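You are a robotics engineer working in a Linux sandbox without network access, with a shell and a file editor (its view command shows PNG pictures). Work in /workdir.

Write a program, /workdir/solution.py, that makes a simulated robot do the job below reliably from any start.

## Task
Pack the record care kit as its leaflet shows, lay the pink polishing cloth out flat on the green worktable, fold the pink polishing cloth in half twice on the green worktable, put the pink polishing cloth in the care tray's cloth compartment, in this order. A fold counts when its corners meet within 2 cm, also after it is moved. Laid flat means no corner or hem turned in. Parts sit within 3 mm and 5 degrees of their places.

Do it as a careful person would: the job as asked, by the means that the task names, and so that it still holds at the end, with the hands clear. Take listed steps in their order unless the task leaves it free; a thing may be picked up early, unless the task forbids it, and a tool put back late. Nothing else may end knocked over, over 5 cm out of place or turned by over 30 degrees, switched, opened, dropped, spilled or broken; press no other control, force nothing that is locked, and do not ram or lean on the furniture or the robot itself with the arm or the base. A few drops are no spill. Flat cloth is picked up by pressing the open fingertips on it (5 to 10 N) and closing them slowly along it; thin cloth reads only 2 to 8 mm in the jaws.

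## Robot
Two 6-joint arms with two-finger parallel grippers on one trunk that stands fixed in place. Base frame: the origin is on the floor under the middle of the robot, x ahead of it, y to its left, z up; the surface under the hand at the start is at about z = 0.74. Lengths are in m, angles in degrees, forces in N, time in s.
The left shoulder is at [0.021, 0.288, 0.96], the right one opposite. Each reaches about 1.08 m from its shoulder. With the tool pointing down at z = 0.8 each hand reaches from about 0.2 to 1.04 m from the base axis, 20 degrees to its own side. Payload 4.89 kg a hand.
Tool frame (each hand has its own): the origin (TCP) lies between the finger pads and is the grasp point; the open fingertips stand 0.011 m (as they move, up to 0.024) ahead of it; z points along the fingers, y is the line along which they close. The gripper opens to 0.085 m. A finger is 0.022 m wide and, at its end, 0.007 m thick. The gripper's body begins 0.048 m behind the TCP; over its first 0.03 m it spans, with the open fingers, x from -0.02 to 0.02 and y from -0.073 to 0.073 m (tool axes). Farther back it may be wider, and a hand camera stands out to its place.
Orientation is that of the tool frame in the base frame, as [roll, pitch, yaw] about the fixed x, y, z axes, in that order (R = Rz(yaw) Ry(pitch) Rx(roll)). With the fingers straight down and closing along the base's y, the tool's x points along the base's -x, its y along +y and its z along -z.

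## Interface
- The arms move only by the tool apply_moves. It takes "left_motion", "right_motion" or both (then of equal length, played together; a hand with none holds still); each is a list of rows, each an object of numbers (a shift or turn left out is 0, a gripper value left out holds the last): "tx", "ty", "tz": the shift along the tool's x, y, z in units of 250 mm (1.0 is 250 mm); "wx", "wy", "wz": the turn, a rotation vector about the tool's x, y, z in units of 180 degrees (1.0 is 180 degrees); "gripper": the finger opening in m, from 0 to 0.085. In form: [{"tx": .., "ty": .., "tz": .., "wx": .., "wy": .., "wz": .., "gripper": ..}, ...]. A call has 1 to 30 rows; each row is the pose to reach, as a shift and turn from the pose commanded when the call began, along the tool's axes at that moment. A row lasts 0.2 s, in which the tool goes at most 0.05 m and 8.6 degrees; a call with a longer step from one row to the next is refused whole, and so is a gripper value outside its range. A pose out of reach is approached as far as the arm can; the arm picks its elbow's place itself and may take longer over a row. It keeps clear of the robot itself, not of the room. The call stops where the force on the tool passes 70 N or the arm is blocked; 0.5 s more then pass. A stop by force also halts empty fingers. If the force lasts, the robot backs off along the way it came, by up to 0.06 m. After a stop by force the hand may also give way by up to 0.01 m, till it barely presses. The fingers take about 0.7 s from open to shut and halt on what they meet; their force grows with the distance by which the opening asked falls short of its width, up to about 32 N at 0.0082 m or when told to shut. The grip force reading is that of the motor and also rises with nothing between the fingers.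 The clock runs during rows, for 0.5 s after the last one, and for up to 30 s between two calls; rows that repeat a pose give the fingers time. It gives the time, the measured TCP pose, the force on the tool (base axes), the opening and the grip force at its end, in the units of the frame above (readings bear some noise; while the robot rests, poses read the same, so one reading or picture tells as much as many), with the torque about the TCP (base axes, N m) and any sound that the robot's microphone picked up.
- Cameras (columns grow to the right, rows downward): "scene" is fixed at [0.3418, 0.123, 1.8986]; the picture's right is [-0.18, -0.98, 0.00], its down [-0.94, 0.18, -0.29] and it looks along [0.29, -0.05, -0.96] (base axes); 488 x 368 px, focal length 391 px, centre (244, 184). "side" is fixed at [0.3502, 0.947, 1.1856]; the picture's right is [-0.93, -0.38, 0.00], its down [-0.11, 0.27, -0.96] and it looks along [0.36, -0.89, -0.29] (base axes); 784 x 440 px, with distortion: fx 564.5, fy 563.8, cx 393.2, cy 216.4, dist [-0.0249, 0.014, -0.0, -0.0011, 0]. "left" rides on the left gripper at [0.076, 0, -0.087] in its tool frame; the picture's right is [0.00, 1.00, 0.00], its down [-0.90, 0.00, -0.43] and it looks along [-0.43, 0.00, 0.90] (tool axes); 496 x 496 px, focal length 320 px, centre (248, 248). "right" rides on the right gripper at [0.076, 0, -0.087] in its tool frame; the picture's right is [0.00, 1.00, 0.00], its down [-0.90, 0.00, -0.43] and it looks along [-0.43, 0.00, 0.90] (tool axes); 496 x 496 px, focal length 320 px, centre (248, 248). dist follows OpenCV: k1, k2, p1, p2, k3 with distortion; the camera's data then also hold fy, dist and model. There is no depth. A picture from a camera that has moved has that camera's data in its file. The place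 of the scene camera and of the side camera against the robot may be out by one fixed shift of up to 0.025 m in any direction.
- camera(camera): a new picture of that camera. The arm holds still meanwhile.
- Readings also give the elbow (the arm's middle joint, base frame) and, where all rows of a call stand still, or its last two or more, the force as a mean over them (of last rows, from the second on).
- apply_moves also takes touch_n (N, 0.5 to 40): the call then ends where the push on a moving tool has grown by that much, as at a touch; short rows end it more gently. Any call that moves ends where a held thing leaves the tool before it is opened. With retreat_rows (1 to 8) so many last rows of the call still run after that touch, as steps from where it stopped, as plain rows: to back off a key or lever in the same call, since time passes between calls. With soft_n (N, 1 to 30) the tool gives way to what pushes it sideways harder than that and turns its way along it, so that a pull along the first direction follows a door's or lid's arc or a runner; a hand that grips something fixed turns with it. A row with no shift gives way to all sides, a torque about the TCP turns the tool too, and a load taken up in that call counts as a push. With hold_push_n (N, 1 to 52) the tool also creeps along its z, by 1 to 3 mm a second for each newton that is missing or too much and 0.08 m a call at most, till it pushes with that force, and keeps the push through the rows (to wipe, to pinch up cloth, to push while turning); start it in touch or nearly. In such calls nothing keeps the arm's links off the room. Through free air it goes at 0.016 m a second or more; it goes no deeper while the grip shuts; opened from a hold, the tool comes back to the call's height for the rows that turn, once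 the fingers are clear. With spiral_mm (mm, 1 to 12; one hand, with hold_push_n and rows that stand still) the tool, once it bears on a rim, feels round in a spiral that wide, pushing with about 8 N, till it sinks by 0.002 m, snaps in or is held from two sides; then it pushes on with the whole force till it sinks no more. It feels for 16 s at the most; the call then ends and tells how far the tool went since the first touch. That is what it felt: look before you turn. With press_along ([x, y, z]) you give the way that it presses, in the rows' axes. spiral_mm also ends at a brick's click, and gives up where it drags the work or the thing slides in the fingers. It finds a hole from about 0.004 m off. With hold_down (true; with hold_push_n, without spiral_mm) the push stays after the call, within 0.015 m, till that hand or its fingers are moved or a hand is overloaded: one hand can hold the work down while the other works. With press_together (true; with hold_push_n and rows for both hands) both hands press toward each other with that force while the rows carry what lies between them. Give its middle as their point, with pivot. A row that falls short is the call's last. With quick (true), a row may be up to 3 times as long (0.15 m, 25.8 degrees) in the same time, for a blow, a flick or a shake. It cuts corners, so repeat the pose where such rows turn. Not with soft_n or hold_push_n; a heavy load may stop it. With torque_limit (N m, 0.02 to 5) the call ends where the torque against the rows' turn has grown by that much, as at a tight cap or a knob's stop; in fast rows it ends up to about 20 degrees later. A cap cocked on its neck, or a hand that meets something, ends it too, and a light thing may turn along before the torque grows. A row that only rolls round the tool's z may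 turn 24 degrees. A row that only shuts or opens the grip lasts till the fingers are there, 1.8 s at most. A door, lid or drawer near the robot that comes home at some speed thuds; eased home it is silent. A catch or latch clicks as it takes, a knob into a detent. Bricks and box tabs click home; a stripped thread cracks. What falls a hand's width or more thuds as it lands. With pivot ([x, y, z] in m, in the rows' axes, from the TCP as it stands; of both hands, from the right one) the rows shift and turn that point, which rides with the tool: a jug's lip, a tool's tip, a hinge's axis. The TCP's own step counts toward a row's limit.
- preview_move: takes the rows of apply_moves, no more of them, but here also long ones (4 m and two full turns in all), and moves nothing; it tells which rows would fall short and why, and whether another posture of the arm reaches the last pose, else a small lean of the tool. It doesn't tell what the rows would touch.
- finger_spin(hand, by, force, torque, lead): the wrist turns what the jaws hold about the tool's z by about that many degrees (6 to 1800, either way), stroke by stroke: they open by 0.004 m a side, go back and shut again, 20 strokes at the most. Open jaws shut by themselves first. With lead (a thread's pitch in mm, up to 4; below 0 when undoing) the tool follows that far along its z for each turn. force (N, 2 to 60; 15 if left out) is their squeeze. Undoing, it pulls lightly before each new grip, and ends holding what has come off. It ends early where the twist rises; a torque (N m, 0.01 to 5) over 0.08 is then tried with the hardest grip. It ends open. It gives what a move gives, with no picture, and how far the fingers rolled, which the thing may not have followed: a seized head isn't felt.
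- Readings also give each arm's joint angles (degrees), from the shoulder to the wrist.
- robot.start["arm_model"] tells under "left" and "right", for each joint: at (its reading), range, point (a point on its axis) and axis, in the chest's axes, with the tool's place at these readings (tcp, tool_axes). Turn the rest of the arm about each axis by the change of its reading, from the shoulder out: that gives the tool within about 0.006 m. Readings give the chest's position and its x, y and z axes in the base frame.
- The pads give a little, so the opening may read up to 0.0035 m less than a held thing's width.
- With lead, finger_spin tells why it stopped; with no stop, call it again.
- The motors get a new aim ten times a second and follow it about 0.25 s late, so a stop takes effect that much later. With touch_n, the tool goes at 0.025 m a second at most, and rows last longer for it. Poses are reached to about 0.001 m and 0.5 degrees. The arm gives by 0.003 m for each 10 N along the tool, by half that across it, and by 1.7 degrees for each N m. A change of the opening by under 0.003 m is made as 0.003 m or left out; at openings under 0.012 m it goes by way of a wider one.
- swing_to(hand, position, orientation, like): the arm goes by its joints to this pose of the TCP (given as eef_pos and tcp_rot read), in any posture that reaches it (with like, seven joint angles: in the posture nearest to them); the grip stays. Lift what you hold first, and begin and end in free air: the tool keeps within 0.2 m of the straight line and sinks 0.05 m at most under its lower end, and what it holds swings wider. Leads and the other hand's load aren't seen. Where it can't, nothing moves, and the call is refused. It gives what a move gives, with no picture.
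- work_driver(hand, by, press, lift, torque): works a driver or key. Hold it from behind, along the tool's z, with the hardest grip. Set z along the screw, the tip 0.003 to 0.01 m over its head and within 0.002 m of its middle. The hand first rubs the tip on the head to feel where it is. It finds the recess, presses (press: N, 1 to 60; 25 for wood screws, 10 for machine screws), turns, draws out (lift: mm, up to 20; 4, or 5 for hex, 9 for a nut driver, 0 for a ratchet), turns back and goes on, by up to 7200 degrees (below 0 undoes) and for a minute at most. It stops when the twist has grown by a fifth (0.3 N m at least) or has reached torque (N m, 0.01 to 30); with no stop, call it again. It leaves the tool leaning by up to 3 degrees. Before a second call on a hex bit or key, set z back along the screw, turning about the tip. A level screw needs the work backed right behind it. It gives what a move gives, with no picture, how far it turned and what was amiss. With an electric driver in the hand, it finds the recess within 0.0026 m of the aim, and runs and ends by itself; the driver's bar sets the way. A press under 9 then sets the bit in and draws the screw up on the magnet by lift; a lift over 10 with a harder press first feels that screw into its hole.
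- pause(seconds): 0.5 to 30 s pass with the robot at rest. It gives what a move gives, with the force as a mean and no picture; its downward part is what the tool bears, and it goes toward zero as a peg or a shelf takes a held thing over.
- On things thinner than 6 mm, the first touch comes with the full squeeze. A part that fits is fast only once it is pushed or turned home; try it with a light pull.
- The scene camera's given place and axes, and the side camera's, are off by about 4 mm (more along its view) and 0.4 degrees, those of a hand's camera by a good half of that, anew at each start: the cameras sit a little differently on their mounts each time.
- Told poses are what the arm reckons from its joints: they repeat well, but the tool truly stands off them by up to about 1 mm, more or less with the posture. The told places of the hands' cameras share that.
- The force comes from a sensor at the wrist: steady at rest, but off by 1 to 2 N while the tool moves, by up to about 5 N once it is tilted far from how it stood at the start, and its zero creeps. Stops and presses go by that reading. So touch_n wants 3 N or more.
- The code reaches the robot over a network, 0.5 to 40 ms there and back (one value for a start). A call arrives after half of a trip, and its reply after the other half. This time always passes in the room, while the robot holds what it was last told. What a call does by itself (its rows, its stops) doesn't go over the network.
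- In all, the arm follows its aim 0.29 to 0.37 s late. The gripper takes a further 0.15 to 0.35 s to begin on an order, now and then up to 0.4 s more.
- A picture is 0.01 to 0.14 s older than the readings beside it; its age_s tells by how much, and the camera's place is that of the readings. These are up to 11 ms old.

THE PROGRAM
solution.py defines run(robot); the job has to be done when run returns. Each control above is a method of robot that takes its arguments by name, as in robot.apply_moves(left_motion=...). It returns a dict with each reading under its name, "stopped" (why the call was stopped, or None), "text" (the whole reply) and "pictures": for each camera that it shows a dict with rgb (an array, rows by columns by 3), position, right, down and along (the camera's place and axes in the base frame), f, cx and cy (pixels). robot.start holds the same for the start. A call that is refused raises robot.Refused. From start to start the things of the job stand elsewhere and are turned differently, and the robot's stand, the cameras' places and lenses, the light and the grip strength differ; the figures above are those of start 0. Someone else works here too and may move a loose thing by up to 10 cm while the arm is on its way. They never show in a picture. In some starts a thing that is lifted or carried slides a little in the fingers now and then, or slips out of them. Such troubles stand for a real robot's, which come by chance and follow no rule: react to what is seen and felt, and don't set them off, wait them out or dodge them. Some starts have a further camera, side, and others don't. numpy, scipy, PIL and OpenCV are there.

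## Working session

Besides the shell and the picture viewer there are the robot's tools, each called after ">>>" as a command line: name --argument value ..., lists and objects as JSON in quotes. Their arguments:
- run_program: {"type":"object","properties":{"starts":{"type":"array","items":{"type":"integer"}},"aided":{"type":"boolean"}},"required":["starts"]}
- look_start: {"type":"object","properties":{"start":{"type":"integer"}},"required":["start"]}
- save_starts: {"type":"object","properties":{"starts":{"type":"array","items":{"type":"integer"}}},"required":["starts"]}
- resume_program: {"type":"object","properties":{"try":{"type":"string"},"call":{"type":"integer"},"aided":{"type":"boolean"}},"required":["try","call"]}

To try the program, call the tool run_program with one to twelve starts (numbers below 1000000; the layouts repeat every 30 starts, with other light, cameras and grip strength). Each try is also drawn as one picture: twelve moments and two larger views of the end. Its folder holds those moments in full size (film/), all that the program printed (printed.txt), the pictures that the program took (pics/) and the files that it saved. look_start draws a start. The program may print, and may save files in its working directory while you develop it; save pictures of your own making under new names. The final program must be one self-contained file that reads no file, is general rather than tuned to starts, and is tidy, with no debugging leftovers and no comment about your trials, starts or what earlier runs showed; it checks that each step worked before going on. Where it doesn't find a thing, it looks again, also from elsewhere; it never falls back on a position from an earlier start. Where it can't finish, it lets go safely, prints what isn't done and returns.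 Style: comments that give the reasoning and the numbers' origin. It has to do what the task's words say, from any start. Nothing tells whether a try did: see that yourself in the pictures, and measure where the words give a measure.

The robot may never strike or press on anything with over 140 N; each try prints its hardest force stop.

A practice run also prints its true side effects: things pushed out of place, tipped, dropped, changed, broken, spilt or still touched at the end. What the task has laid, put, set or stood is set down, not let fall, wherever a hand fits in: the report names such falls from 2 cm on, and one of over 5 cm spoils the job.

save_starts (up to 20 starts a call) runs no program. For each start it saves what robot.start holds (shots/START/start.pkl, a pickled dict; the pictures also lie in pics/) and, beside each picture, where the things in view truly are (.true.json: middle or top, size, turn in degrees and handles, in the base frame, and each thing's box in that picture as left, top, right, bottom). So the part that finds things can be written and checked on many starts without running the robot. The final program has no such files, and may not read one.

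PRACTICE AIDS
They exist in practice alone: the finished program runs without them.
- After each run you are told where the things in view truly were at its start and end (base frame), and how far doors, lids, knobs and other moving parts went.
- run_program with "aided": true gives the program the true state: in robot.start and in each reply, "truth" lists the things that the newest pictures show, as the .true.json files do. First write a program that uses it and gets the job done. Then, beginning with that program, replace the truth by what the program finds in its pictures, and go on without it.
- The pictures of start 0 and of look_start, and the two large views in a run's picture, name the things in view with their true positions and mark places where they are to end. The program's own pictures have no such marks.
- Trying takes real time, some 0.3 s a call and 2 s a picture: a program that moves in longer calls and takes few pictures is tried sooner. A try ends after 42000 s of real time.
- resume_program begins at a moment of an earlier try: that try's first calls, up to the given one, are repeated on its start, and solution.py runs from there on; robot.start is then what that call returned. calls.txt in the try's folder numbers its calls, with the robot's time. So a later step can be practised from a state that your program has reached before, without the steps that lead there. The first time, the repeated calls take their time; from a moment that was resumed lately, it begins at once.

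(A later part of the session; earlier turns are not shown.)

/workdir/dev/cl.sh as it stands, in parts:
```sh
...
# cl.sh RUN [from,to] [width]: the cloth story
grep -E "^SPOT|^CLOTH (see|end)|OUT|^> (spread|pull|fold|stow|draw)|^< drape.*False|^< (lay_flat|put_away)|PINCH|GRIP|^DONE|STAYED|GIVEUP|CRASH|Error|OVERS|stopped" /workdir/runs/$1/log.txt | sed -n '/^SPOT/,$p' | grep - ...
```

>>> run_program --starts '[0,1,2,5,6,7,12,13,16,23,26,28]' --aided true

```text
start 0: the program ran to its end; ended at 286 s after 183 calls; force stops 0; side effects: none; picture: runs/036_start0/film.png
truly, at the start (base frame, m): record care tray middle [0.677, -0.2, 0.761], turned -90.0 degrees; blue cleaner bottle middle [0.448, 0.067, 0.788], turned -36.0 degrees; orange cleaner bottle middle [0.53, -0.385, 0.776], turned -93.0 degrees; yellow stylus brush middle [0.54, -0.08, 0.774], turned -18.0 degrees; silver record weight middle [0.465, -0.03, 0.768], turned -87.0 degrees; black stylus scale middle [0.465, -0.365, 0.76], turned -84.0 degrees; walnut record brush middle [0.462, -0.221, 0.765], turned -85.0 degrees; green bubble level middle [0.448, -0.094, 0.76], turned -167.0 degrees; brass spindle adapter middle [0.53, -0.31, 0.765], turned -88.0 degrees; red stylus box middle [0.521, -0.135, 0.762], turned 92.0 degrees; purple stylus gel pot middle [0.533, -0.232, 0.762], turned -95.0 degrees; pink polishing cloth middle [0.774, 0.306, 0.758], its own corners [[0.811, 0.411, 0.741], [0.788, 0.335, 0.741], [0.833, 0.23, 0.741], [0.701, 0.235, 0.772]], 26% lying open; green worktable top [0.72, -0.18, 0.74], turned -90.0 degrees; care tray's cloth compartment top [0.677, -0.079, 0.755], turned -90.0 degrees; beige work board middle [0.605, -0.2, 0.744],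 turned -90.0 degrees
truly, at the end (base frame, m): record care tray middle [0.677, -0.2, 0.761], turned -90.0 degrees; blue cleaner bottle middle [0.735, -0.254, 0.802], turned -25.0 degrees; yellow stylus brush middle [0.54, -0.08, 0.774], turned -18.0 degrees; silver record weight middle [0.675, -0.265, 0.774], turned -82.0 degrees; walnut record brush middle [0.462, -0.221, 0.765], turned -85.0 degrees; green bubble level middle [0.448, -0.094, 0.76], turned -167.0 degrees; brass spindle adapter middle [0.53, -0.31, 0.765], turned -88.0 degrees; red stylus box middle [0.521, -0.135, 0.762], turned 92.0 degrees; purple stylus gel pot middle [0.533, -0.232, 0.762], turned -95.0 degrees; pink polishing cloth middle [0.576, 0.195, 0.748], its own corners [[0.605, 0.218, 0.741], [0.653, 0.339, 0.743], [0.624, 0.18, 0.741], [0.462, 0.089, 0.741]], 53% lying open; green worktable top [0.72, -0.18, 0.74], turned -90.0 degrees; care tray's cloth compartment top [0.677, -0.079, 0.755], turned -90.0 degrees; beige work board middle [0.605, -0.2, 0.744], turned -90.0 degrees

start 1: the program ran to its end; ended at 226 s after 156 calls; force stops 0; side effects: none; picture: runs/036_start1/film.png
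truly, at the start (base frame, m): record care tray middle [0.677, -0.2, 0.761], turned -90.0 degrees; blue cleaner bottle middle [0.556, 0.121, 0.788], turned 67.0 degrees; orange cleaner bottle middle [0.53, -0.385, 0.776], turned -93.0 degrees; yellow stylus brush middle [0.53, -0.082, 0.774], turned -90.0 degrees; silver record weight middle [0.446, -0.027, 0.768], turned 152.0 degrees; black stylus scale middle [0.465, -0.365, 0.76], turned -84.0 degrees; walnut record brush middle [0.461, -0.23, 0.765], turned -104.0 degrees; green bubble level middle [0.478, -0.118, 0.76], turned -64.0 degrees; brass spindle adapter middle [0.53, -0.31, 0.765], turned -88.0 degrees; red stylus box middle [0.53, -0.148, 0.762], turned -85.0 degrees; purple stylus gel pot middle [0.533, -0.232, 0.762], turned -95.0 degrees; pink polishing cloth middle [0.75, 0.341, 0.758], its own corners [[0.762, 0.466, 0.76], [0.75, 0.364, 0.741], [0.83, 0.269, 0.741], [0.659, 0.335, 0.741]], 32% lying open; green worktable top [0.72, -0.18, 0.74], turned -90.0 degrees; care tray's cloth compartment top [0.677, -0.079, 0.755], turned -90.0 degrees; beige work board middle [0.605, -0.2, 0.744], turned -90.0 degrees; yellow kids t-shirt middle [0.833, -0.736, 0.772], its own corners (two of the hem, then the upper outer ends) [[0.754, -0.74, 0.741], [0.826, -0.732, 0.741], [0.882, -0.834, 0.741], [0.778, -0.659, 0.741]], the middle of its top edge [0.917, -0.758, 0.745], 20% lying open
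truly, at the end (base frame, m): record care tray middle [0.677, -0.2, 0.761], turned -90.0 degrees; blue cleaner bottle middle [0.734, -0.255, 0.802], turned 82.0 degrees; orange cleaner bottle middle [0.53, -0.385, 0.776], turned -93.0 degrees; yellow stylus brush middle [0.53, -0.082, 0.774], turned -90.0 degrees; silver record weight middle [0.675, -0.265, 0.774], turned 149.0 degrees; black stylus scale middle [0.465, -0.365, 0.76], turned -84.0 degrees; walnut record brush middle [0.461, -0.23, 0.765], turned -104.0 degrees; green bubble level middle [0.478, -0.118, 0.76], turned -64.0 degrees; brass spindle adapter middle [0.53, -0.31, 0.765], turned -88.0 degrees; red stylus box middle [0.53, -0.148, 0.762], turned -85.0 degrees; purple stylus gel pot middle [0.533, -0.232, 0.762], turned -95.0 degrees; pink polishing cloth middle [0.601, 0.191, 0.752], its own corners [[0.591, 0.221, 0.741], [0.478, 0.084, 0.741], [0.527, 0.197, 0.75], [0.735, 0.296, 0.741]], 52% lying open; green worktable top [0.72, -0.18, 0.74], turned -90.0 degrees; care tray's cloth compartment top [0.677, -0.079, 0.755], turned -90.0 degrees; care kit leaflet middle [1.095, 0.243, 0.975], turned -89.0 degrees

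start 2: the program ran to its end; ended at 281 s after 201 calls; force stops 0; side effects: none; picture: runs/036_start2/film.png
truly, at the start (base frame, m): record care tray middle [0.727, -0.15, 0.761], turned -90.0 degrees; blue cleaner bottle middle [0.641, 0.119, 0.788], turned 103.0 degrees; orange cleaner bottle middle [0.569, -0.325, 0.776], turned 73.0 degrees; yellow stylus brush middle [0.58, -0.032, 0.774], turned -90.0 degrees; silver record weight middle [0.499, 0.164, 0.759], turned -108.0 degrees; black stylus scale middle [0.515, -0.315, 0.76], turned -84.0 degrees; walnut record brush middle [0.515, -0.19, 0.765], turned -94.0 degrees; green bubble level middle [0.49, -0.017, 0.76], turned -22.0 degrees; brass spindle adapter middle [0.58, -0.26, 0.765], turned -88.0 degrees; red stylus box middle [0.597, -0.105, 0.762], turned -64.0 degrees; purple stylus gel pot middle [0.589, -0.175, 0.762], turned -104.0 degrees; pink polishing cloth middle [0.798, 0.383, 0.759], its own corners [[0.818, 0.485, 0.741], [0.821, 0.392, 0.741], [0.855, 0.278, 0.741], [0.72, 0.408, 0.741]], 30% lying open; green worktable top [0.77, -0.13, 0.74], turned -90.0 degrees; care tray's cloth compartment top [0.727, -0.029, 0.755], turned -90.0 degrees; beige work board middle [0.655, -0.15, 0.744], turned -90.0 degrees
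truly, at the end (base frame, m): record care tray middle [0.727, -0.15, 0.761], turned -90.0 degrees; blue cleaner bottle middle [0.785, -0.204, 0.802], turned 121.0 degrees; orange cleaner bottle middle [0.569, -0.325, 0.776], turned 74.0 degrees; yellow stylus brush middle [0.58, -0.032, 0.774], turned -90.0 degrees; silver record weight middle [0.725, -0.215, 0.774], turned -116.0 degrees; black stylus scale middle [0.515, -0.315, 0.76], turned -84.0 degrees; walnut record brush middle [0.515, -0.19, 0.765], turned -94.0 degrees; green bubble level middle [0.49, -0.017, 0.76], turned -22.0 degrees; brass spindle adapter middle [0.58, -0.26, 0.765], turned -88.0 degrees; red stylus box middle [0.597, -0.105, 0.762], turned -64.0 degrees; purple stylus gel pot middle [0.589, -0.175, 0.762], turned -104.0 degrees; pink polishing cloth middle [0.637, 0.251, 0.745], its own corners [[0.563, 0.128, 0.741], [0.512, 0.378, 0.741], [0.757, 0.376, 0.744], [0.75, 0.126, 0.741]], 87% lying open; care tray's cloth compartment top [0.727, -0.029, 0.755], turned -90.0 degrees

start 5: the program ran to its end; ended at 286 s after 187 calls; force stops 0; side effects: none; picture: runs/036_start5/film.png
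truly, at the start (base frame, m): record care tray middle [0.577, -0.15, 0.761], turned -90.0 degrees; blue cleaner bottle middle [0.45, 0.159, 0.788], turned -166.0 degrees; orange cleaner bottle middle [0.43, -0.335, 0.776], turned -93.0 degrees; yellow stylus brush middle [0.456, -0.012, 0.774], turned -178.0 degrees; silver record weight middle [0.316, -0.002, 0.765], turned 1.0 degrees; black stylus scale middle [0.356, -0.36, 0.76], turned -13.0 degrees; walnut record brush middle [0.365, -0.19, 0.765], turned -94.0 degrees; green bubble level middle [0.39, -0.098, 0.76], turned -35.0 degrees; brass spindle adapter middle [0.43, -0.26, 0.765], turned -88.0 degrees; red stylus box middle [0.448, -0.098, 0.762], turned -121.0 degrees; purple stylus gel pot middle [0.433, -0.182, 0.762], turned -95.0 degrees; pink polishing cloth middle [0.65, 0.363, 0.757], its own corners [[0.63, 0.474, 0.741], [0.673, 0.396, 0.741], [0.744, 0.309, 0.741], [0.552, 0.339, 0.741]], 32% lying open; green worktable top [0.62, -0.13, 0.74], turned -90.0 degrees; care tray's cloth compartment top [0.577, -0.029, 0.755], turned -90.0 degrees; beige work board middle [0.505, -0.15, 0.744], turned -90.0 degrees; care kit leaflet middle [0.999, 0.277, 0.975], turned -89.0 degrees
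truly, at the end (base frame, m): record care tray middle [0.577, -0.15, 0.761], turned -90.0 degrees; blue cleaner bottle middle [0.634, -0.205, 0.802], turned -152.0 degrees; orange cleaner bottle middle [0.43, -0.335, 0.776], turned -93.0 degrees; yellow stylus brush middle [0.456, -0.012, 0.774], turned -178.0 degrees; silver record weight middle [0.575, -0.215, 0.774], turned 5.0 degrees; black stylus scale middle [0.356, -0.36, 0.76], turned -13.0 degrees; walnut record brush middle [0.365, -0.19, 0.765], turned -94.0 degrees; green bubble level middle [0.39, -0.098, 0.76], turned -35.0 degrees; brass spindle adapter middle [0.43, -0.26, 0.765], turned -88.0 degrees; red stylus box middle [0.448, -0.098, 0.762], turned -121.0 degrees; purple stylus gel pot middle [0.433, -0.182, 0.762], turned -95.0 degrees; pink polishing cloth middle [0.599, 0.248, 0.745], its own corners [[0.719, 0.122, 0.759], [0.476, 0.123, 0.741], [0.525, 0.373, 0.741], [0.722, 0.366, 0.75]], 86% lying open; green worktable top [0.62, -0.13, 0.74], turned -90.0 degrees; care tray's cloth compartment top [0.577, -0.029, 0.755], turned -90.0 degrees; care kit leaflet middle [0.999, 0.277, 0.975], turned -89.0 degrees

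start 6: the program ran to its end; ended at 333 s after 202 calls; force stops 0; side effects: none; picture: runs/036_start6/film.png
truly, at the start (base frame, m): record care tray middle [0.527, -0.2, 0.761], turned -90.0 degrees; blue cleaner bottle middle [0.425, 0.087, 0.788], turned -117.0 degrees; orange cleaner bottle middle [0.399, -0.375, 0.776], turned 25.0 degrees; yellow stylus brush middle [0.393, -0.072, 0.774], turned 57.0 degrees; silver record weight middle [0.288, -0.02, 0.768], turned -77.0 degrees; black stylus scale middle [0.307, -0.431, 0.758], turned 145.0 degrees; walnut record brush middle [0.315, -0.24, 0.765], turned -94.0 degrees; green bubble level middle [0.319, -0.142, 0.76], turned -110.0 degrees; brass spindle adapter middle [0.38, -0.31, 0.765], turned -88.0 degrees; red stylus box middle [0.38, -0.148, 0.762], turned -85.0 degrees; purple stylus gel pot middle [0.383, -0.232, 0.762], turned -95.0 degrees; pink polishing cloth middle [0.646, 0.368, 0.757], its own corners [[0.667, 0.485, 0.741], [0.661, 0.384, 0.741], [0.722, 0.296, 0.741], [0.547, 0.36, 0.741]], 33% lying open; green worktable top [0.57, -0.18, 0.74], turned -90.0 degrees; care tray's cloth compartment top [0.527, -0.079, 0.755], turned -90.0 degrees; beige work board middle [0.455, -0.2, 0.744], turned -90.0 degrees; care kit leaflet middle [0.95, 0.257, 0.975], turned -91.0 degrees
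truly, at the end (base frame, m): record care tray middle [0.527, -0.2, 0.761], turned -90.0 degrees; blue cleaner bottle middle [0.585, -0.255, 0.802], turned -105.0 degrees; orange cleaner bottle middle [0.399, -0.375, 0.776], turned 25.0 degrees; yellow stylus brush middle [0.393, -0.072, 0.774], turned 57.0 degrees; silver record weight middle [0.525, -0.265, 0.774], turned -84.0 degrees; black stylus scale middle [0.307, -0.431, 0.758], turned 145.0 degrees; walnut record brush middle [0.315, -0.24, 0.765], turned -94.0 degrees; green bubble level middle [0.319, -0.142, 0.76], turned -110.0 degrees; brass spindle adapter middle [0.38, -0.31, 0.765], turned -88.0 degrees; red stylus box middle [0.38, -0.148, 0.762], turned -85.0 degrees; purple stylus gel pot middle [0.383, -0.232, 0.762], turned -95.0 degrees; pink polishing cloth middle [0.611, 0.197, 0.745], its own corners [[0.732, 0.315, 0.744], [0.502, 0.313, 0.753], [0.496, 0.067, 0.746], [0.723, 0.081, 0.741]], 88% lying open; green worktable top [0.57, -0.18, 0.74], turned -90.0 degrees; care tray's cloth compartment top [0.527, -0.079, 0.755], turned -90.0 degrees; care kit leaflet middle [0.95, 0.257, 0.975], turned -91.0 degrees

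start 7: the program ran to its end; ended at 156 s after 107 calls; force stops 0; side effects: care cloth on the floor; picture: runs/036_start7/film.png
truly, at the start (base frame, m): record care tray middle [0.677, -0.1, 0.761], turned -90.0 degrees; blue cleaner bottle middle [0.518, 0.159, 0.788], turned -105.0 degrees; orange cleaner bottle middle [0.525, -0.298, 0.776], turned -48.0 degrees; yellow stylus brush middle [0.53, 0.018, 0.774], turned -90.0 degrees; silver record weight middle [0.432, 0.099, 0.768], turned -173.0 degrees; black stylus scale middle [0.465, -0.265, 0.76], turned -84.0 degrees; walnut record brush middle [0.465, -0.14, 0.765], turned -94.0 degrees; green bubble level middle [0.421, -0.02, 0.757], turned 103.0 degrees; brass spindle adapter middle [0.538, -0.235, 0.765], turned -179.0 degrees; red stylus box middle [0.53, -0.048, 0.762], turned -85.0 degrees; purple stylus gel pot middle [0.528, -0.117, 0.762], turned 1.0 degrees; pink polishing cloth middle [0.834, 0.44, 0.758], its own corners [[0.802, 0.539, 0.741], [0.857, 0.484, 0.741], [0.927, 0.426, 0.741], [0.761, 0.377, 0.741]], 28% lying open; green worktable top [0.72, -0.08, 0.74], turned -90.0 degrees; care tray's cloth compartment top [0.677, 0.021, 0.755], turned -90.0 degrees; beige work board middle [0.605, -0.1, 0.744], turned -90.0 degrees
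truly, at the end (base frame, m): record care tray middle [0.677, -0.1, 0.761], turned -90.0 degrees; blue cleaner bottle middle [0.735, -0.155, 0.802], turned -89.0 degrees; orange cleaner bottle middle [0.525, -0.298, 0.776], turned -48.0 degrees; yellow stylus brush middle [0.53, 0.018, 0.774], turned -90.0 degrees; silver record weight middle [0.675, -0.165, 0.774], turned -180.0 degrees; black stylus scale middle [0.465, -0.265, 0.76], turned -84.0 degrees; walnut record brush middle [0.465, -0.14, 0.765], turned -94.0 degrees; green bubble level middle [0.421, -0.02, 0.757], turned 103.0 degrees; brass spindle adapter middle [0.538, -0.235, 0.765], turned -179.0 degrees; red stylus box middle [0.53, -0.048, 0.762], turned -85.0 degrees; purple stylus gel pot middle [0.528, -0.117, 0.762], turned 1.0 degrees; pink polishing cloth middle [0.432, 0.343, 0.007], its own corners [[0.476, 0.352, 0.005], [0.284, 0.292, 0.002], [0.46, 0.201, 0.002], [0.478, 0.373, 0.007]], 53% lying open; green worktable top [0.72, -0.08, 0.74], turned -90.0 degrees; care tray's cloth compartment top [0.677, 0.021, 0.755], turned -90.0 degrees; beige work board middle [0.605, -0.1, 0.744], turned -90.0 degrees

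start 12: the program ran to its end; ended at 287 s after 210 calls; force stops 0; side effects: none; picture: runs/036_start12/film.png
truly, at the start (base frame, m): record care tray middle [0.534, -0.21, 0.761], turned 95.0 degrees; blue cleaner bottle middle [0.466, 0.149, 0.788], turned -174.0 degrees; orange cleaner bottle middle [0.38, -0.335, 0.776], turned -93.0 degrees; yellow stylus brush middle [0.366, -0.007, 0.774], turned -1.0 degrees; silver record weight middle [0.306, 0.046, 0.768], turned -168.0 degrees; black stylus scale middle [0.315, -0.315, 0.76], turned -84.0 degrees; walnut record brush middle [0.315, -0.19, 0.765], turned -94.0 degrees; green bubble level middle [0.289, -0.069, 0.76], turned 53.0 degrees; brass spindle adapter middle [0.38, -0.26, 0.765], turned -88.0 degrees; red stylus box middle [0.38, -0.098, 0.762], turned -85.0 degrees; purple stylus gel pot middle [0.383, -0.182, 0.762], turned -95.0 degrees; pink polishing cloth middle [0.549, 0.414, 0.759], its own corners [[0.546, 0.527, 0.743], [0.581, 0.445, 0.741], [0.633, 0.349, 0.741], [0.474, 0.373, 0.741]], 30% lying open; green worktable top [0.57, -0.13, 0.74], turned -90.0 degrees; care tray's cloth compartment top [0.544, -0.33, 0.755], turned 95.0 degrees; beige work board middle [0.455, -0.15, 0.744], turned -90.0 degrees
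truly, at the end (base frame, m): record care tray middle [0.534, -0.21, 0.761], turned 95.0 degrees; blue cleaner bottle middle [0.473, -0.159, 0.802], turned 41.0 degrees; orange cleaner bottle middle [0.38, -0.335, 0.776], turned -93.0 degrees; yellow stylus brush middle [0.366, -0.007, 0.774], turned -1.0 degrees; silver record weight middle [0.531, -0.145, 0.774], turned 178.0 degrees; black stylus scale middle [0.315, -0.315, 0.76], turned -84.0 degrees; walnut record brush middle [0.315, -0.19, 0.765], turned -94.0 degrees; green bubble level middle [0.289, -0.069, 0.76], turned 53.0 degrees; brass spindle adapter middle [0.38, -0.26, 0.765], turned -88.0 degrees; red stylus box middle [0.38, -0.098, 0.762], turned -85.0 degrees; purple stylus gel pot middle [0.383, -0.182, 0.762], turned -95.0 degrees; pink polishing cloth middle [0.597, 0.259, 0.744], its own corners [[0.464, 0.381, 0.748], [0.71, 0.359, 0.741], [0.701, 0.135, 0.741], [0.49, 0.127, 0.741]], 89% lying open; green worktable top [0.57, -0.13, 0.74], turned -90.0 degrees; care tray's cloth compartment top [0.544, -0.33, 0.755], turned 95.0 degrees; care kit leaflet middle [0.956, 0.309, 0.975], turned -90.0 degrees

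start 13: the program ran to its end; ended at 328 s after 201 calls; force stops 0; side effects: none; picture: runs/036_start13/film.png
truly, at the start (base frame, m): record care tray middle [0.627, -0.25, 0.761], turned -90.0 degrees; blue cleaner bottle middle [0.515, 0.022, 0.788], turned 137.0 degrees; orange cleaner bottle middle [0.491, -0.442, 0.776], turned -176.0 degrees; yellow stylus brush middle [0.48, -0.132, 0.774], turned -90.0 degrees; silver record weight middle [0.389, -0.107, 0.768], turned 171.0 degrees; black stylus scale middle [0.408, -0.485, 0.756], turned 180.0 degrees; walnut record brush middle [0.415, -0.29, 0.765], turned -94.0 degrees; green bubble level middle [0.392, -0.18, 0.76], turned 19.0 degrees; brass spindle adapter middle [0.48, -0.36, 0.765], turned -88.0 degrees; red stylus box middle [0.493, -0.195, 0.762], turned -111.0 degrees; purple stylus gel pot middle [0.487, -0.292, 0.762], turned 122.0 degrees; pink polishing cloth middle [0.679, 0.285, 0.757], its own corners [[0.685, 0.404, 0.741], [0.703, 0.303, 0.741], [0.764, 0.221, 0.741], [0.58, 0.271, 0.741]], 33% lying open; green worktable top [0.67, -0.23, 0.74], turned -90.0 degrees; care tray's cloth compartment top [0.627, -0.129, 0.755], turned -90.0 degrees; beige work board middle [0.555, -0.25, 0.744], turned -90.0 degrees
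truly, at the end (base frame, m): record care tray middle [0.627, -0.25, 0.761], turned -90.0 degrees; blue cleaner bottle middle [0.686, -0.305, 0.802], turned 150.0 degrees; orange cleaner bottle middle [0.491, -0.442, 0.776], turned -176.0 degrees; yellow stylus brush middle [0.48, -0.132, 0.774], turned -90.0 degrees; silver record weight middle [0.625, -0.315, 0.774], turned 170.0 degrees; black stylus scale middle [0.408, -0.485, 0.756], turned 180.0 degrees; walnut record brush middle [0.415, -0.29, 0.765], turned -94.0 degrees; green bubble level middle [0.392, -0.18, 0.76], turned 19.0 degrees; brass spindle adapter middle [0.48, -0.36, 0.765], turned -88.0 degrees; red stylus box middle [0.493, -0.195, 0.762], turned -111.0 degrees; purple stylus gel pot middle [0.487, -0.292, 0.762], turned 122.0 degrees; pink polishing cloth middle [0.452, 0.232, 0.756], its own corners [[0.449, 0.234, 0.751], [0.454, 0.242, 0.755], [0.467, 0.1, 0.742], [0.51, 0.243, 0.741]], 28% lying open

start 16: the program ran to its end; ended at 299 s after 200 calls; force stops 0; side effects: none; picture: runs/036_start16/film.png
truly, at the start (base frame, m): record care tray middle [0.727, -0.2, 0.761], turned -90.0 degrees; blue cleaner bottle middle [0.475, 0.09, 0.758], turned 4.0 degrees; orange cleaner bottle middle [0.58, -0.385, 0.776], turned -93.0 degrees; yellow stylus brush middle [0.58, -0.082, 0.774], turned -90.0 degrees; silver record weight middle [0.653, 0.105, 0.759], turned -23.0 degrees; black stylus scale middle [0.512, -0.399, 0.76], turned -34.0 degrees; walnut record brush middle [0.515, -0.24, 0.765], turned -94.0 degrees; green bubble level middle [0.536, -0.089, 0.76], turned 7.0 degrees; brass spindle adapter middle [0.58, -0.31, 0.765], turned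 -88.0 degrees; red stylus box middle [0.574, -0.174, 0.762], turned 171.0 degrees; purple stylus gel pot middle [0.583, -0.232, 0.762], turned -95.0 degrees; pink polishing cloth middle [0.897, 0.384, 0.759], its own corners [[0.852, 0.467, 0.741], [0.892, 0.393, 0.741], [0.991, 0.353, 0.742], [0.855, 0.368, 0.741]], 28% lying open; green worktable top [0.77, -0.18, 0.74], turned -90.0 degrees; care tray's cloth compartment top [0.727, -0.079, 0.755], turned -90.0 degrees; beige work board middle [0.655, -0.2, 0.744], turned -90.0 degrees
truly, at the end (base frame, m): record care tray middle [0.727, -0.2, 0.761], turned -90.0 degrees; blue cleaner bottle middle [0.785, -0.254, 0.802], turned 103.0 degrees; orange cleaner bottle middle [0.58, -0.385, 0.776], turned -93.0 degrees; yellow stylus brush middle [0.58, -0.082, 0.774], turned -90.0 degrees; silver record weight middle [0.724, -0.264, 0.774], turned -22.0 degrees; black stylus scale middle [0.512, -0.399, 0.76], turned -34.0 degrees; walnut record brush middle [0.515, -0.24, 0.765], turned -94.0 degrees; green bubble level middle [0.536, -0.089, 0.76], turned 7.0 degrees; brass spindle adapter middle [0.58, -0.31, 0.765], turned -88.0 degrees; red stylus box middle [0.574, -0.174, 0.762], turned 171.0 degrees; purple stylus gel pot middle [0.583, -0.232, 0.762], turned -95.0 degrees; pink polishing cloth middle [0.63, 0.202, 0.743], its own corners [[0.754, 0.081, 0.749], [0.546, 0.075, 0.747], [0.533, 0.332, 0.741], [0.75, 0.314, 0.741]], 87% lying open; green worktable top [0.77, -0.18, 0.74], turned -90.0 degrees; care tray's cloth compartment top [0.727, -0.079, 0.755], turned -90.0 degrees

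start 23: the program ran to its end; ended at 292 s after 208 calls; force stops 0; side effects: none; picture: runs/036_start23/film.png
truly, at the start (base frame, m): record care tray middle [0.577, -0.3, 0.761], turned -90.0 degrees; blue cleaner bottle middle [0.332, -0.013, 0.758], turned -179.0 degrees; orange cleaner bottle middle [0.431, -0.51, 0.776], turned 12.0 degrees; yellow stylus brush middle [0.455, -0.167, 0.774], turned 38.0 degrees; silver record weight middle [0.428, 0.013, 0.759], turned 177.0 degrees; black stylus scale middle [0.357, -0.509, 0.76], turned -161.0 degrees; walnut record brush middle [0.365, -0.34, 0.765], turned -94.0 degrees; green bubble level middle [0.357, -0.2, 0.76], turned 4.0 degrees; brass spindle adapter middle [0.43, -0.41, 0.765], turned -88.0 degrees; red stylus box middle [0.443, -0.277, 0.762], turned -9.0 degrees; purple stylus gel pot middle [0.431, -0.346, 0.762], turned 177.0 degrees; pink polishing cloth middle [0.735, 0.251, 0.76], its own corners [[0.726, 0.357, 0.742], [0.747, 0.272, 0.741], [0.82, 0.189, 0.741], [0.645, 0.243, 0.741]], 30% lying open; green worktable top [0.62, -0.28, 0.74], turned -90.0 degrees; care tray's cloth compartment top [0.577, -0.179, 0.755], turned -90.0 degrees; beige work board middle [0.505, -0.3, 0.744], turned -90.0 degrees
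truly, at the end (base frame, m): record care tray middle [0.577, -0.3, 0.761], turned -90.0 degrees; blue cleaner bottle middle [0.635, -0.355, 0.802], turned 130.0 degrees; orange cleaner bottle middle [0.431, -0.51, 0.776], turned 12.0 degrees; yellow stylus brush middle [0.455, -0.167, 0.774], turned 38.0 degrees; silver record weight middle [0.575, -0.365, 0.774], turned 180.0 degrees; black stylus scale middle [0.357, -0.509, 0.76], turned -161.0 degrees; walnut record brush middle [0.365, -0.34, 0.765], turned -94.0 degrees; green bubble level middle [0.357, -0.2, 0.76], turned 4.0 degrees; brass spindle adapter middle [0.43, -0.41, 0.765], turned -88.0 degrees; red stylus box middle [0.443, -0.277, 0.762], turned -9.0 degrees; purple stylus gel pot middle [0.431, -0.346, 0.762], turned 177.0 degrees; pink polishing cloth middle [0.61, 0.113, 0.745], its own corners [[0.487, -0.01, 0.746], [0.499, 0.242, 0.741], [0.721, 0.224, 0.745], [0.71, -0.011, 0.744]], 82% lying open; care tray's cloth compartment top [0.577, -0.179, 0.755], turned -90.0 degrees; care kit leaflet middle [1.007, 0.17, 0.975], turned -89.0 degrees

start 26: the program ran to its end; ended at 299 s after 203 calls; force stops 0; side effects: none; picture: runs/036_start26/film.png
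truly, at the start (base frame, m): record care tray middle [0.577, -0.25, 0.761], turned -90.0 degrees; blue cleaner bottle middle [0.481, 0.044, 0.758], turned -3.0 degrees; orange cleaner bottle middle [0.451, -0.449, 0.776], turned 47.0 degrees; yellow stylus brush middle [0.418, -0.138, 0.774], turned 32.0 degrees; silver record weight middle [0.364, 0.038, 0.759], turned 13.0 degrees; black stylus scale middle [0.365, -0.415, 0.76], turned -84.0 degrees; walnut record brush middle [0.365, -0.29, 0.765], turned -94.0 degrees; green bubble level middle [0.319, -0.107, 0.756], turned -114.0 degrees; brass spindle adapter middle [0.433, -0.375, 0.765], turned -59.0 degrees; red stylus box middle [0.43, -0.198, 0.762], turned -85.0 degrees; purple stylus gel pot middle [0.433, -0.282, 0.762], turned -95.0 degrees; pink polishing cloth middle [0.634, 0.338, 0.756], its own corners [[0.616, 0.438, 0.741], [0.641, 0.36, 0.741], [0.727, 0.282, 0.741], [0.554, 0.308, 0.741]], 33% lying open; green worktable top [0.62, -0.23, 0.74], turned -90.0 degrees; care tray's cloth compartment top [0.577, -0.129, 0.755], turned -90.0 degrees; beige work board middle [0.505, -0.25, 0.744], turned -90.0 degrees
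truly, at the end (base frame, m): record care tray middle [0.577, -0.25, 0.761], turned -90.0 degrees; blue cleaner bottle middle [0.635, -0.305, 0.802], turned 30.0 degrees; orange cleaner bottle middle [0.451, -0.449, 0.776], turned 47.0 degrees; yellow stylus brush middle [0.418, -0.138, 0.774], turned 32.0 degrees; silver record weight middle [0.575, -0.315, 0.774], turned 15.0 degrees; black stylus scale middle [0.365, -0.415, 0.76], turned -84.0 degrees; walnut record brush middle [0.365, -0.29, 0.765], turned -94.0 degrees; green bubble level middle [0.319, -0.107, 0.756], turned -114.0 degrees; brass spindle adapter middle [0.433, -0.375, 0.765], turned -59.0 degrees; red stylus box middle [0.43, -0.198, 0.762], turned -85.0 degrees; purple stylus gel pot middle [0.433, -0.282, 0.762], turned -95.0 degrees; pink polishing cloth middle [0.552, 0.162, 0.745], its own corners [[0.61, 0.221, 0.741], [0.67, 0.043, 0.741], [0.446, 0.042, 0.744], [0.43, 0.25, 0.741]], 74% lying open; care tray's cloth compartment top [0.577, -0.129, 0.755], turned -90.0 degrees

start 28: the program ran to its end; ended at 299 s after 187 calls; force stops 0; side effects: none; picture: runs/036_start28/film.png
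truly, at the start (base frame, m): record care tray middle [0.62, -0.322, 0.761], turned 88.0 degrees; blue cleaner bottle middle [0.474, 0.126, 0.788], turned -115.0 degrees; orange cleaner bottle middle [0.489, -0.342, 0.776], turned 34.0 degrees; yellow stylus brush middle [0.484, -0.027, 0.774], turned -91.0 degrees; silver record weight middle [0.373, 0.142, 0.759], turned 5.0 degrees; black stylus scale middle [0.435, -0.363, 0.76], turned -85.0 degrees; walnut record brush middle [0.416, -0.184, 0.765], turned -95.0 degrees; green bubble level middle [0.418, -0.069, 0.76], turned -92.0 degrees; brass spindle adapter middle [0.479, -0.255, 0.765], turned -89.0 degrees; red stylus box middle [0.486, -0.122, 0.762], turned -24.0 degrees; purple stylus gel pot middle [0.484, -0.177, 0.762], turned -96.0 degrees; pink polishing cloth middle [0.744, 0.413, 0.757], its own corners [[0.705, 0.526, 0.741], [0.757, 0.467, 0.743], [0.851, 0.405, 0.741], [0.665, 0.339, 0.741]], 35% lying open; green worktable top [0.67, -0.13, 0.74], turned -90.0 degrees; care tray's cloth compartment top [0.617, -0.442, 0.755], turned 88.0 degrees; beige work board middle [0.556, -0.146, 0.744], turned -91.0 degrees; care kit leaflet middle [1.045, 0.289, 0.975], turned -89.0 degrees
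truly, at the end (base frame, m): record care tray middle [0.62, -0.322, 0.761], turned 88.0 degrees; blue cleaner bottle middle [0.564, -0.265, 0.802], turned 94.0 degrees; orange cleaner bottle middle [0.489, -0.342, 0.776], turned 34.0 degrees; yellow stylus brush middle [0.484, -0.027, 0.774], turned -91.0 degrees; silver record weight middle [0.624, -0.257, 0.774], turned 6.0 degrees; black stylus scale middle [0.435, -0.363, 0.76], turned -85.0 degrees; walnut record brush middle [0.416, -0.184, 0.765], turned -95.0 degrees; green bubble level middle [0.418, -0.069, 0.76], turned -92.0 degrees; brass spindle adapter middle [0.479, -0.255, 0.765], turned -89.0 degrees; red stylus box middle [0.486, -0.122, 0.762], turned -24.0 degrees; purple stylus gel pot middle [0.484, -0.177, 0.762], turned -96.0 degrees; pink polishing cloth middle [0.551, 0.217, 0.748], its own corners [[0.43, 0.328, 0.741], [0.642, 0.321, 0.753], [0.654, 0.129, 0.741], [0.459, 0.169, 0.746]], 72% lying open; green worktable top [0.67, -0.13, 0.74], turned -90.0 degrees; care tray's cloth compartment top [0.617, -0.442, 0.755], turned 88.0 degrees
```

```bash
cd /workdir/runs; for s in 0 2 5 7; do echo == $s; grep -E "^CLOTH see|WATCH|VAR|^> (spread|pull)|PINCH|GIVEUP|CRASH" 036_start$s/log.txt | sed 's/{left,right},{left,right},//; s/^CLOTH //; s/  WATCH//; s/lead //g; s/drop //g; s/ top.* d / d /; s/ x .*//' | grep -v "^> spread" | cut -c1-125 | awk '/^see/{n++} n<=4' ; done
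```

```text
== 0
see 811,411,1 788,335,1 833,230,1 701,235,32 open 0.26 d 79 114 136 210
  VAR shallow 0 lean 0.0
  PINCH l 808,393 g66 lean0 -> 4.0; r 711,238 g66 lean8 -> 3.6;
 t0      0:  11 -12; 3:   8 -33; 1: -60  92; 2: -12 128; bottom 209 gaps 2.9 3.6
 t.5     0:  11 -12; 3:   8 -33; 1: -60  92; 2: -12 128; bottom 209 gaps 2.9 3.6
 t2.5    0:  11 -12; 3:   8 -33; 1: -60  92; 2: -12 128; bottom 209 gaps 2.9 3.6
 swung   0:  11 -12; 3:   8 -33; 1: -59  91; 2: -12 128; bottom 212 gaps 2.9 3.6
 swung+  0:  11 -12; 3:   8 -33; 1: -59  92; 2: -12 128; bottom 209 gaps 2.9 3.6
 landing 0:  11 -12; 3:   3 -34; 1: -61  92; 2:  10 131; bottom 212 gaps 2.9 3.6
 down    0:  11 -12; 3:   3 -35; 1: -120 -18; 2: -123   3; bottom 182 gaps 2.9 3.6
see 445,314,10 575,251,21 576,78,1 454,84,28 open 0.42 d 145 174 125 231
> pull ([0.576 0.256],[0.951 0.31 ],93.42,0.5718,0.601)
  PINCH l 560,251 g66 lean0 -> 4.3;
see 569,164,1 486,65,23 495,118,1 574,310,9 open 0.38 d 131 58 208 146
  VAR shallow 0 lean 0.0
  PINCH l 582,296 g66 lean0 -> 8.3; r 491,156 g66 lean0 -> 3.2;
 t0      3:   7   2; 2:   3  28; 0:   3 190; 1:   5 121; bottom 206 gaps 2.5 3.2
 t.5     3:   7   2; 2:   3  28; 0:  -4 191; 1:   4 120; bottom 210 gaps 2.5 3.2
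 t2.5    3:   7   2; 2:   3  28; 0:  -3 191; 1:   4 120; bottom 210 gaps 2.5 3.2
 swung   3:   7   3; 2:   2  29; 0: -36 193; 1:  -3 119; bottom 221 gaps 2.5 3.2
 swung+  3:   7   2; 2:   2  29; 0:   0 191; 1:  -8 119; bottom 219 gaps 2.5 3.2
 landing 3:   7   3; 2:   7  29; 0:  -4 174; 1:  13 125; bottom 195 gaps 2.5 3.2
 down    3:   8   2; 2: -26   3; 0: -137   3; 1: -113   3; bottom 212 gaps 2.5 3.2
see 589,264,1 566,52,1 483,77,1 440,318,1 open 0.68 d 213 87 245 158
  VAR shallow 0 lean 0.0
  PINCH l 452,310 g66 lean0 -> 2.5; r 452,83 g66 lean0 -> 10.4;
 t0      3:   9   0; 2:  -7  27; 0:  -4 191; 1:  -2 165; bottom 238 gaps 2.5 10.4
 t.5     3:   9   0; 2:  -7  27; 0:   4 190; 1:   1 165; bottom 240 gaps 2.5 10.4
 t2.5    3:   9   0; 2:  -7  27; 0:   2 190; 1:   0 165; bottom 240 gaps 2.5 10.4
 swung   3:   9   0; 2:  -2  28; 0:  -7 191; 1:  -5 165; bottom 234 gaps 2.5 10.4
 swung+  3:   9   0; 2:  -3  28; 0:   1 190; 1:   4 164; bottom 240 gaps 2.5 10.4
 landing 3:   8   1; 2:   5  29; 0: -13 174; 1:  15 165; bottom 232 gaps 2.5 10.4
 down    3:   8   0; 2: -26   3; 0: -186   3; 1: -128   2; bottom 241 gaps 2.5 10.4
== 2
see 818,485,1 821,392,1 855,278,1 720,408,1 open 0.3 d 93 119 187 125
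> pull ([0.718 0.41 ],[-0.634  0.773],103.5,0.4186,0.633)
  PINCH l 725,401 g58 lean0 -> 10.1;
see 593,357,1 720,383,1 745,135,1 495,127,1 open 0.82 d 130 249 250 250
  VAR shallow 1 lean 40.0
  PINCH l 736,143 g58 lean0 -> 2.1; r 507,135 g58 lean0 -> 2.4;
 t0      2:  -1  -5; 3:   7  -7; 1: -38 229; 0:  21 216; bottom 226 gaps 1.8 2.4
 t.5     2:  -1  -5; 3:   8  -6; 1: -40 229; 0:  22 217; bottom 227 gaps 1.8 2.4
 t2.5    2:  -1  -5; 3:   8  -6; 1: -39 229; 0:  22 217; bottom 228 gaps 1.8 2.4
 swung   2:  -1  -6; 3:   8  -7; 1:  33 221; 0:  46 208; bottom 238 gaps 1.8 2.4
 swung+  2:  -1  -6; 3:   8  -7; 1: -37 229; 0:  22 217; bottom 227 gaps 1.8 2.4
 landing 2:  -1  -5; 3:   8  -6; 1: -84 174; 0: -52 174; bottom 243 gaps 1.8 2.4
 down    2:   2  -4; 3:   9  -0; 1: -229   3; 0: -228   3; bottom 253 gaps 2.1 2.4
see 514,97,1 513,350,1 747,365,7 749,117,3 open 0.93 d 253 235 248 236
  VAR shallow 1 lean 0.0
  PINCH l 521,343 g58 lean0 -> 1.8; r 523,106 g58 lean0 -> 2.4;
 t0      1:  -8  -2; 0:   6   2; 2: -16 225; 3: -29 193; bottom 255 gaps 1.8 2.4
 t.5     1:  -8  -2; 0:   7   1; 2: -12 225; 3: -33 192; bottom 255 gaps 1.8 2.4
 t2.5    1:  -8  -2; 0:   7   1; 2: -10 225; 3: -32 192; bottom 255 gaps 1.8 2.4
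 swung   1:  -9  -3; 0:   6   0; 2: -16 225; 3: -27 191; bottom 255 gaps 1.8 2.4
 swung+  1:  -9  -3; 0:   6   0; 2: -12 224; 3: -38 191; bottom 254 gaps 1.8 2.4
 landing 1:  -8  -2; 0:   7  -2; 2: -74 170; 3: -72 174; bottom 254 gaps 1.8 2.4
 down    1:  -8  -2; 0:   7  -3; 2: -206  -1; 3: -213   3; bottom 256 gaps 1.8 2.4
see 476,113,6 485,361,1 694,370,5 701,114,1 open 0.85 d 248 209 256 225
  VAR shallow 1 lean 40.0
  PINCH l 685,361 g58 lean0 -> 2.1; r 691,122 g58 lean0 -> 2.1;
 t0      2:   1  -5; 3:   1  -1; 1: -15 226; 0:  38 225; bottom 245 gaps 2.1 2.1
 t.5     2:   1  -4; 3:   1  -1; 1:  -6 225; 0:  33 226; bottom 242 gaps 2.1 2.1
 t2.5    2:   1  -4; 3:   1  -1; 1:  -5 225; 0:  36 225; bottom 243 gaps 2.1 2.1
 swung   2:  -0  -6; 3:   1  -1; 1:  46 211; 0:  53 222; bottom 249 gaps 2.1 2.1
 swung+  2:  -0  -6; 3:   1  -1; 1: -26 225; 0:  33 226; bottom 246 gaps 2.1 2.1
 landing 2:   1  -4; 3:   1  -1; 1: -88 174; 0: -47 173; bottom 252 gaps 2.1 2.1
 down    2:   4  -4; 3:   2   0; 1: -217   3; 0: -187   3; bottom 258 gaps 2.1 2.1
== 5
see 630,474,1 673,396,1 744,309,1 552,339,1 open 0.32 d 89 112 194 156
  VAR shallow 1 lean 0.0
  PINCH l 641,469 g58 lean0 -> 2.1; r 565,340 g58 lean8 -> 1.0;
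see 709,345,1 775,373,1 745,316,1 677,315,1 open 0.22 d 72 64 68 44
> pull ([0.677 0.32 ],[-0.953  0.302],101,0.3604,0.517)
  PINCH l 688,316 g58 lean0 -> 4.6;
see 553,231,1 601,268,1 647,256,1 473,139,3 open 0.34 d 61 48 210 122
  VAR shallow 1 lean 40.0
  PINCH l 640,244 g58 lean0 -> 2.8; r 469,140 g58 lean0 -> 1.8;
 t0      2:   0 -15; 3:  -7  -2; 1: -41 211; 0:   7  99; bottom 221 gaps 2.8 1.0
 t.5     2:   0 -15; 3:  -7  -2; 1: -40 211; 0:  11  99; bottom 218 gaps 2.8 1.0
 t2.5    2:   0 -15; 3:  -7  -2; 1: -41 211; 0:  10  99; bottom 220 gaps 2.8 1.0
 swung   2:   4 -15; 3: -11  -1; 1:  -9 215; 0:  -8  97; bottom 243 gaps 2.8 1.0
 swung+  2:   4 -15; 3: -11  -1; 1: -38 212; 0: -14 100; bottom 236 gaps 2.8 1.0
 landing 2:   2 -14; 3:  -6  -2; 1: -75 172; 0:  23  96; bottom 207 gaps 2.8 1.0
 down    2:   9 -11; 3:  -3  -5; 1: -218  -0; 0: -96   3; bottom 188 gaps 2.8 1.0
see 613,145,2 490,288,4 720,380,11 703,136,3 open 0.67 d 189 248 245 90
  VAR shallow 1 lean 0.0
  PINCH l 709,372 g58 lean0 -> 2.8; r 500,284 g58 lean0 -> 2.1;
 t0      2:   7  -7; 1:   9  -1; 3:  21 202; 0:  -5 207; bottom 199 gaps 2.8 2.1
 t.5     2:   7  -7; 1:   9  -1; 3:  -3 206; 0:  -1 206; bottom 213 gaps 2.8 2.1
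 t2.5    2:   7  -7; 1:   9  -1; 3:   3 205; 0:  -3 206; bottom 209 gaps 2.8 2.1
 swung   2:   5  -8; 1:  11  -1; 3:  42 194; 0:  36 198; bottom 212 gaps 2.8 2.1
 swung+  2:   5  -8; 1:  11  -1; 3: -10 205; 0:  -5 207; bottom 209 gaps 2.8 2.1
 landing 2:   6  -7; 1:  10  -4; 3: -17 174; 0: -38 174; bottom 216 gaps 2.8 2.1
 down    2:   6  -6; 1:  10  -5; 3: -173   2; 0: -217   3; bottom 241 gaps 2.8 2.1
== 7
see 802,539,1 857,484,1 927,426,1 761,377,1 open 0.28 d 78 91 173 167
> pull ([0.759 0.377],[-0.996 -0.094],103.3,0.3958,0.555)
  PINCH l 771,378 g58 lean0 -> 7.3;
see 604,389,1 724,409,1 720,158,1 466,181,1 open 0.83 d 122 251 255 250
  VAR shallow 1 lean 40.0
  PINCH l 716,400 g58 lean0 -> 1.7; r 713,165 g58 lean0 -> 2.0;
GIVEUP the cloth was not found
```

```bash
cd /workdir/runs && grep -A14 "PINCH l 716" 036_start7/log.txt | cut -c1-330; grep -h "left the tool" 03[456]_*/log.txt | grep -v hold_push | cut -c1-150 | wc -l;  grep -H "left the tool" 036_*/log.txt | grep -v hold_push | sed 's/real [0-9/]* //; s/the held thing.*(.l.,//' | cut -c1-220; cd ../dev; python cs.py 6 0 5 036_start2 036_start12 036_start16
```

```text
  PINCH l 716,400 g58 lean0 -> 1.7; r 713,165 g58 lean0 -> 2.0;
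< take  -> True
 [72] apply 3  real 12/451 t 109.3  ('l', [0.7158, 0.3995, 0.8915], [180.0, 0.0, 40.0], [-0.3, -0.3, -0.4], 0.0017) ('r', [0.7124, 0.1646, 0.8908], [179.9, 0.0, -49.1], [-0.1, 0.3, -0.3], 0.002)
 [73] apply 8  real 21/472 t 111.7  ('l', [0.4133, 0.4112, 1.0932], [150.1, -26.8, 52.1], [-1.6, -1.2, 0.8], 0.0017) ('r', [0.407, 0.1883, 1.0975], [-149.2, -27.1, -52.7], [-0.8, -0.1, -1.2], 0.002)
 [74] pic v021 scene spread:{left,right},{left,right
CLOTH letgo 462,394,94 417,408,343 422,185,345 429,157,113 open 0.18 top 347 d 253 223 234 240 x 329 341
 [75] apply 7 {'touch_n': 6} real 57/530 t 118.0  ('l', [0.4128, 0.4107, 0.9687], [150.2, -26.7, 52.1], [-1.5, -1.7, 1.2], 0.0017) ('r', [0.4064, 0.1883, 0.9572], [-149.3, -27.0, -52.7], [-1.1, 0.3, -0.9], 0.002)
 [76] apply 1  real 9/539 t 119.2  ('l', [0.4128, 0.4107, 0.9687], [150.2, -26.7, 52.0], [-1.3, -1.7, 1.3], 0.0216) ('r', [0.4064, 0.1883, 0.9572], [-149.3, -27.0, -52.7], [-1.0, 0.2, -0.8], 0.0221)
 [77] apply 3  real 6/545 t 120.3  ('l', [0.403, 0.4103, 0.9802], [150.2, -26.7, 52.1], [-1.4, -1.0, 0.4], 0.0216) ('r', [0.3857, 0.1879, 0.982], [-149.2, -27.1, -52.7], [-1.1, -0.1, -1.1], 0.0221)
< spread {left,right},{left,right},[1. 0.] -> None
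 [78] apply 9 {'quick': True} real 7/552 t 122.7  ('l', [0.4195, 0.6201, 1.0194], [-180.0, 0.1, 180.0], [-0.5, -0.7, -0.4], 0.0216)
 [79] apply 15 {'quick': True} real 8/560 t 126.4  ('r', [0.578, 0.2493, 1.0392], [179.9, -11.9, 65.1], [-0.5, 1.0, -0.8], 0.0851)
 [80] pic v022 right lay_flat:
 [81] apply 2 {'quick': True} real 3/564 t 127.5  ('r', [0.5611, 0.26, 1.0392], [179.8, -11.9, 65.2], [-0.3, 1.0, -0.4], 0.0851)
 [82] pic v023 right lay_flat:
30
036_start13/log.txt: [189] apply 2  t 303.1 stopped in row 2 (left hand):  [0.3809, 0.287, 0.7717], [-179.9, 0.0, 155.7], [0.3, 0.1, -0.2], 0.0) ('r', [0.4785, 0.115, 0.7715], [-180.0, 0.0, -103.7], [0.2, 0.2, 0.1], 0.00
036_start16/log.txt: [135] apply 2  t 212.8 stopped in row 2 (left hand):  [0.7786, 0.2165, 0.7702], [-179.9, -0.1, 135.0], [-0.1, -1.0, -0.6], 0.0) ('r', [0.5458, 0.2079, 0.7699], [-180.0, 0.2, -131.8], [0.1, 1.4, 0.6],
036_start28/log.txt: [63] apply 21 {'touch_n': 3} t 100.3 stopped in row 9 (right hand):  [0.7374, 0.3718, 1.1031], [-180.0, 0.0, 134.9], [0.3, -0.7, -0.3], 0.0019) ('r', [0.7341, 0.1248, 1.1025], [-179.0, 13.3, -135.0],
036_start5/log.txt: [61] apply 7  t 90.7 stopped in row 6 (right hand):  [0.718, 0.3498, 1.0588], [-180.0, -0.3, 137.1], [-0.3, -0.1, -0.5], 0.0021) ('r', [0.697, 0.209, 1.058], [179.3, 16.8, -144.6], [-1.3, -0.9, -0.6],
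036_start6/log.txt: [69] apply 22 {'touch_n': 3} t 111.8 stopped in row 9 (right hand):  [0.7374, 0.3152, 1.1037], [179.9, 0.1, 135.0], [0.3, -0.4, -0.3], 0.002) ('r', [0.7341, 0.0828, 1.1039], [-178.9, 8.4, -135.1], [0.
```

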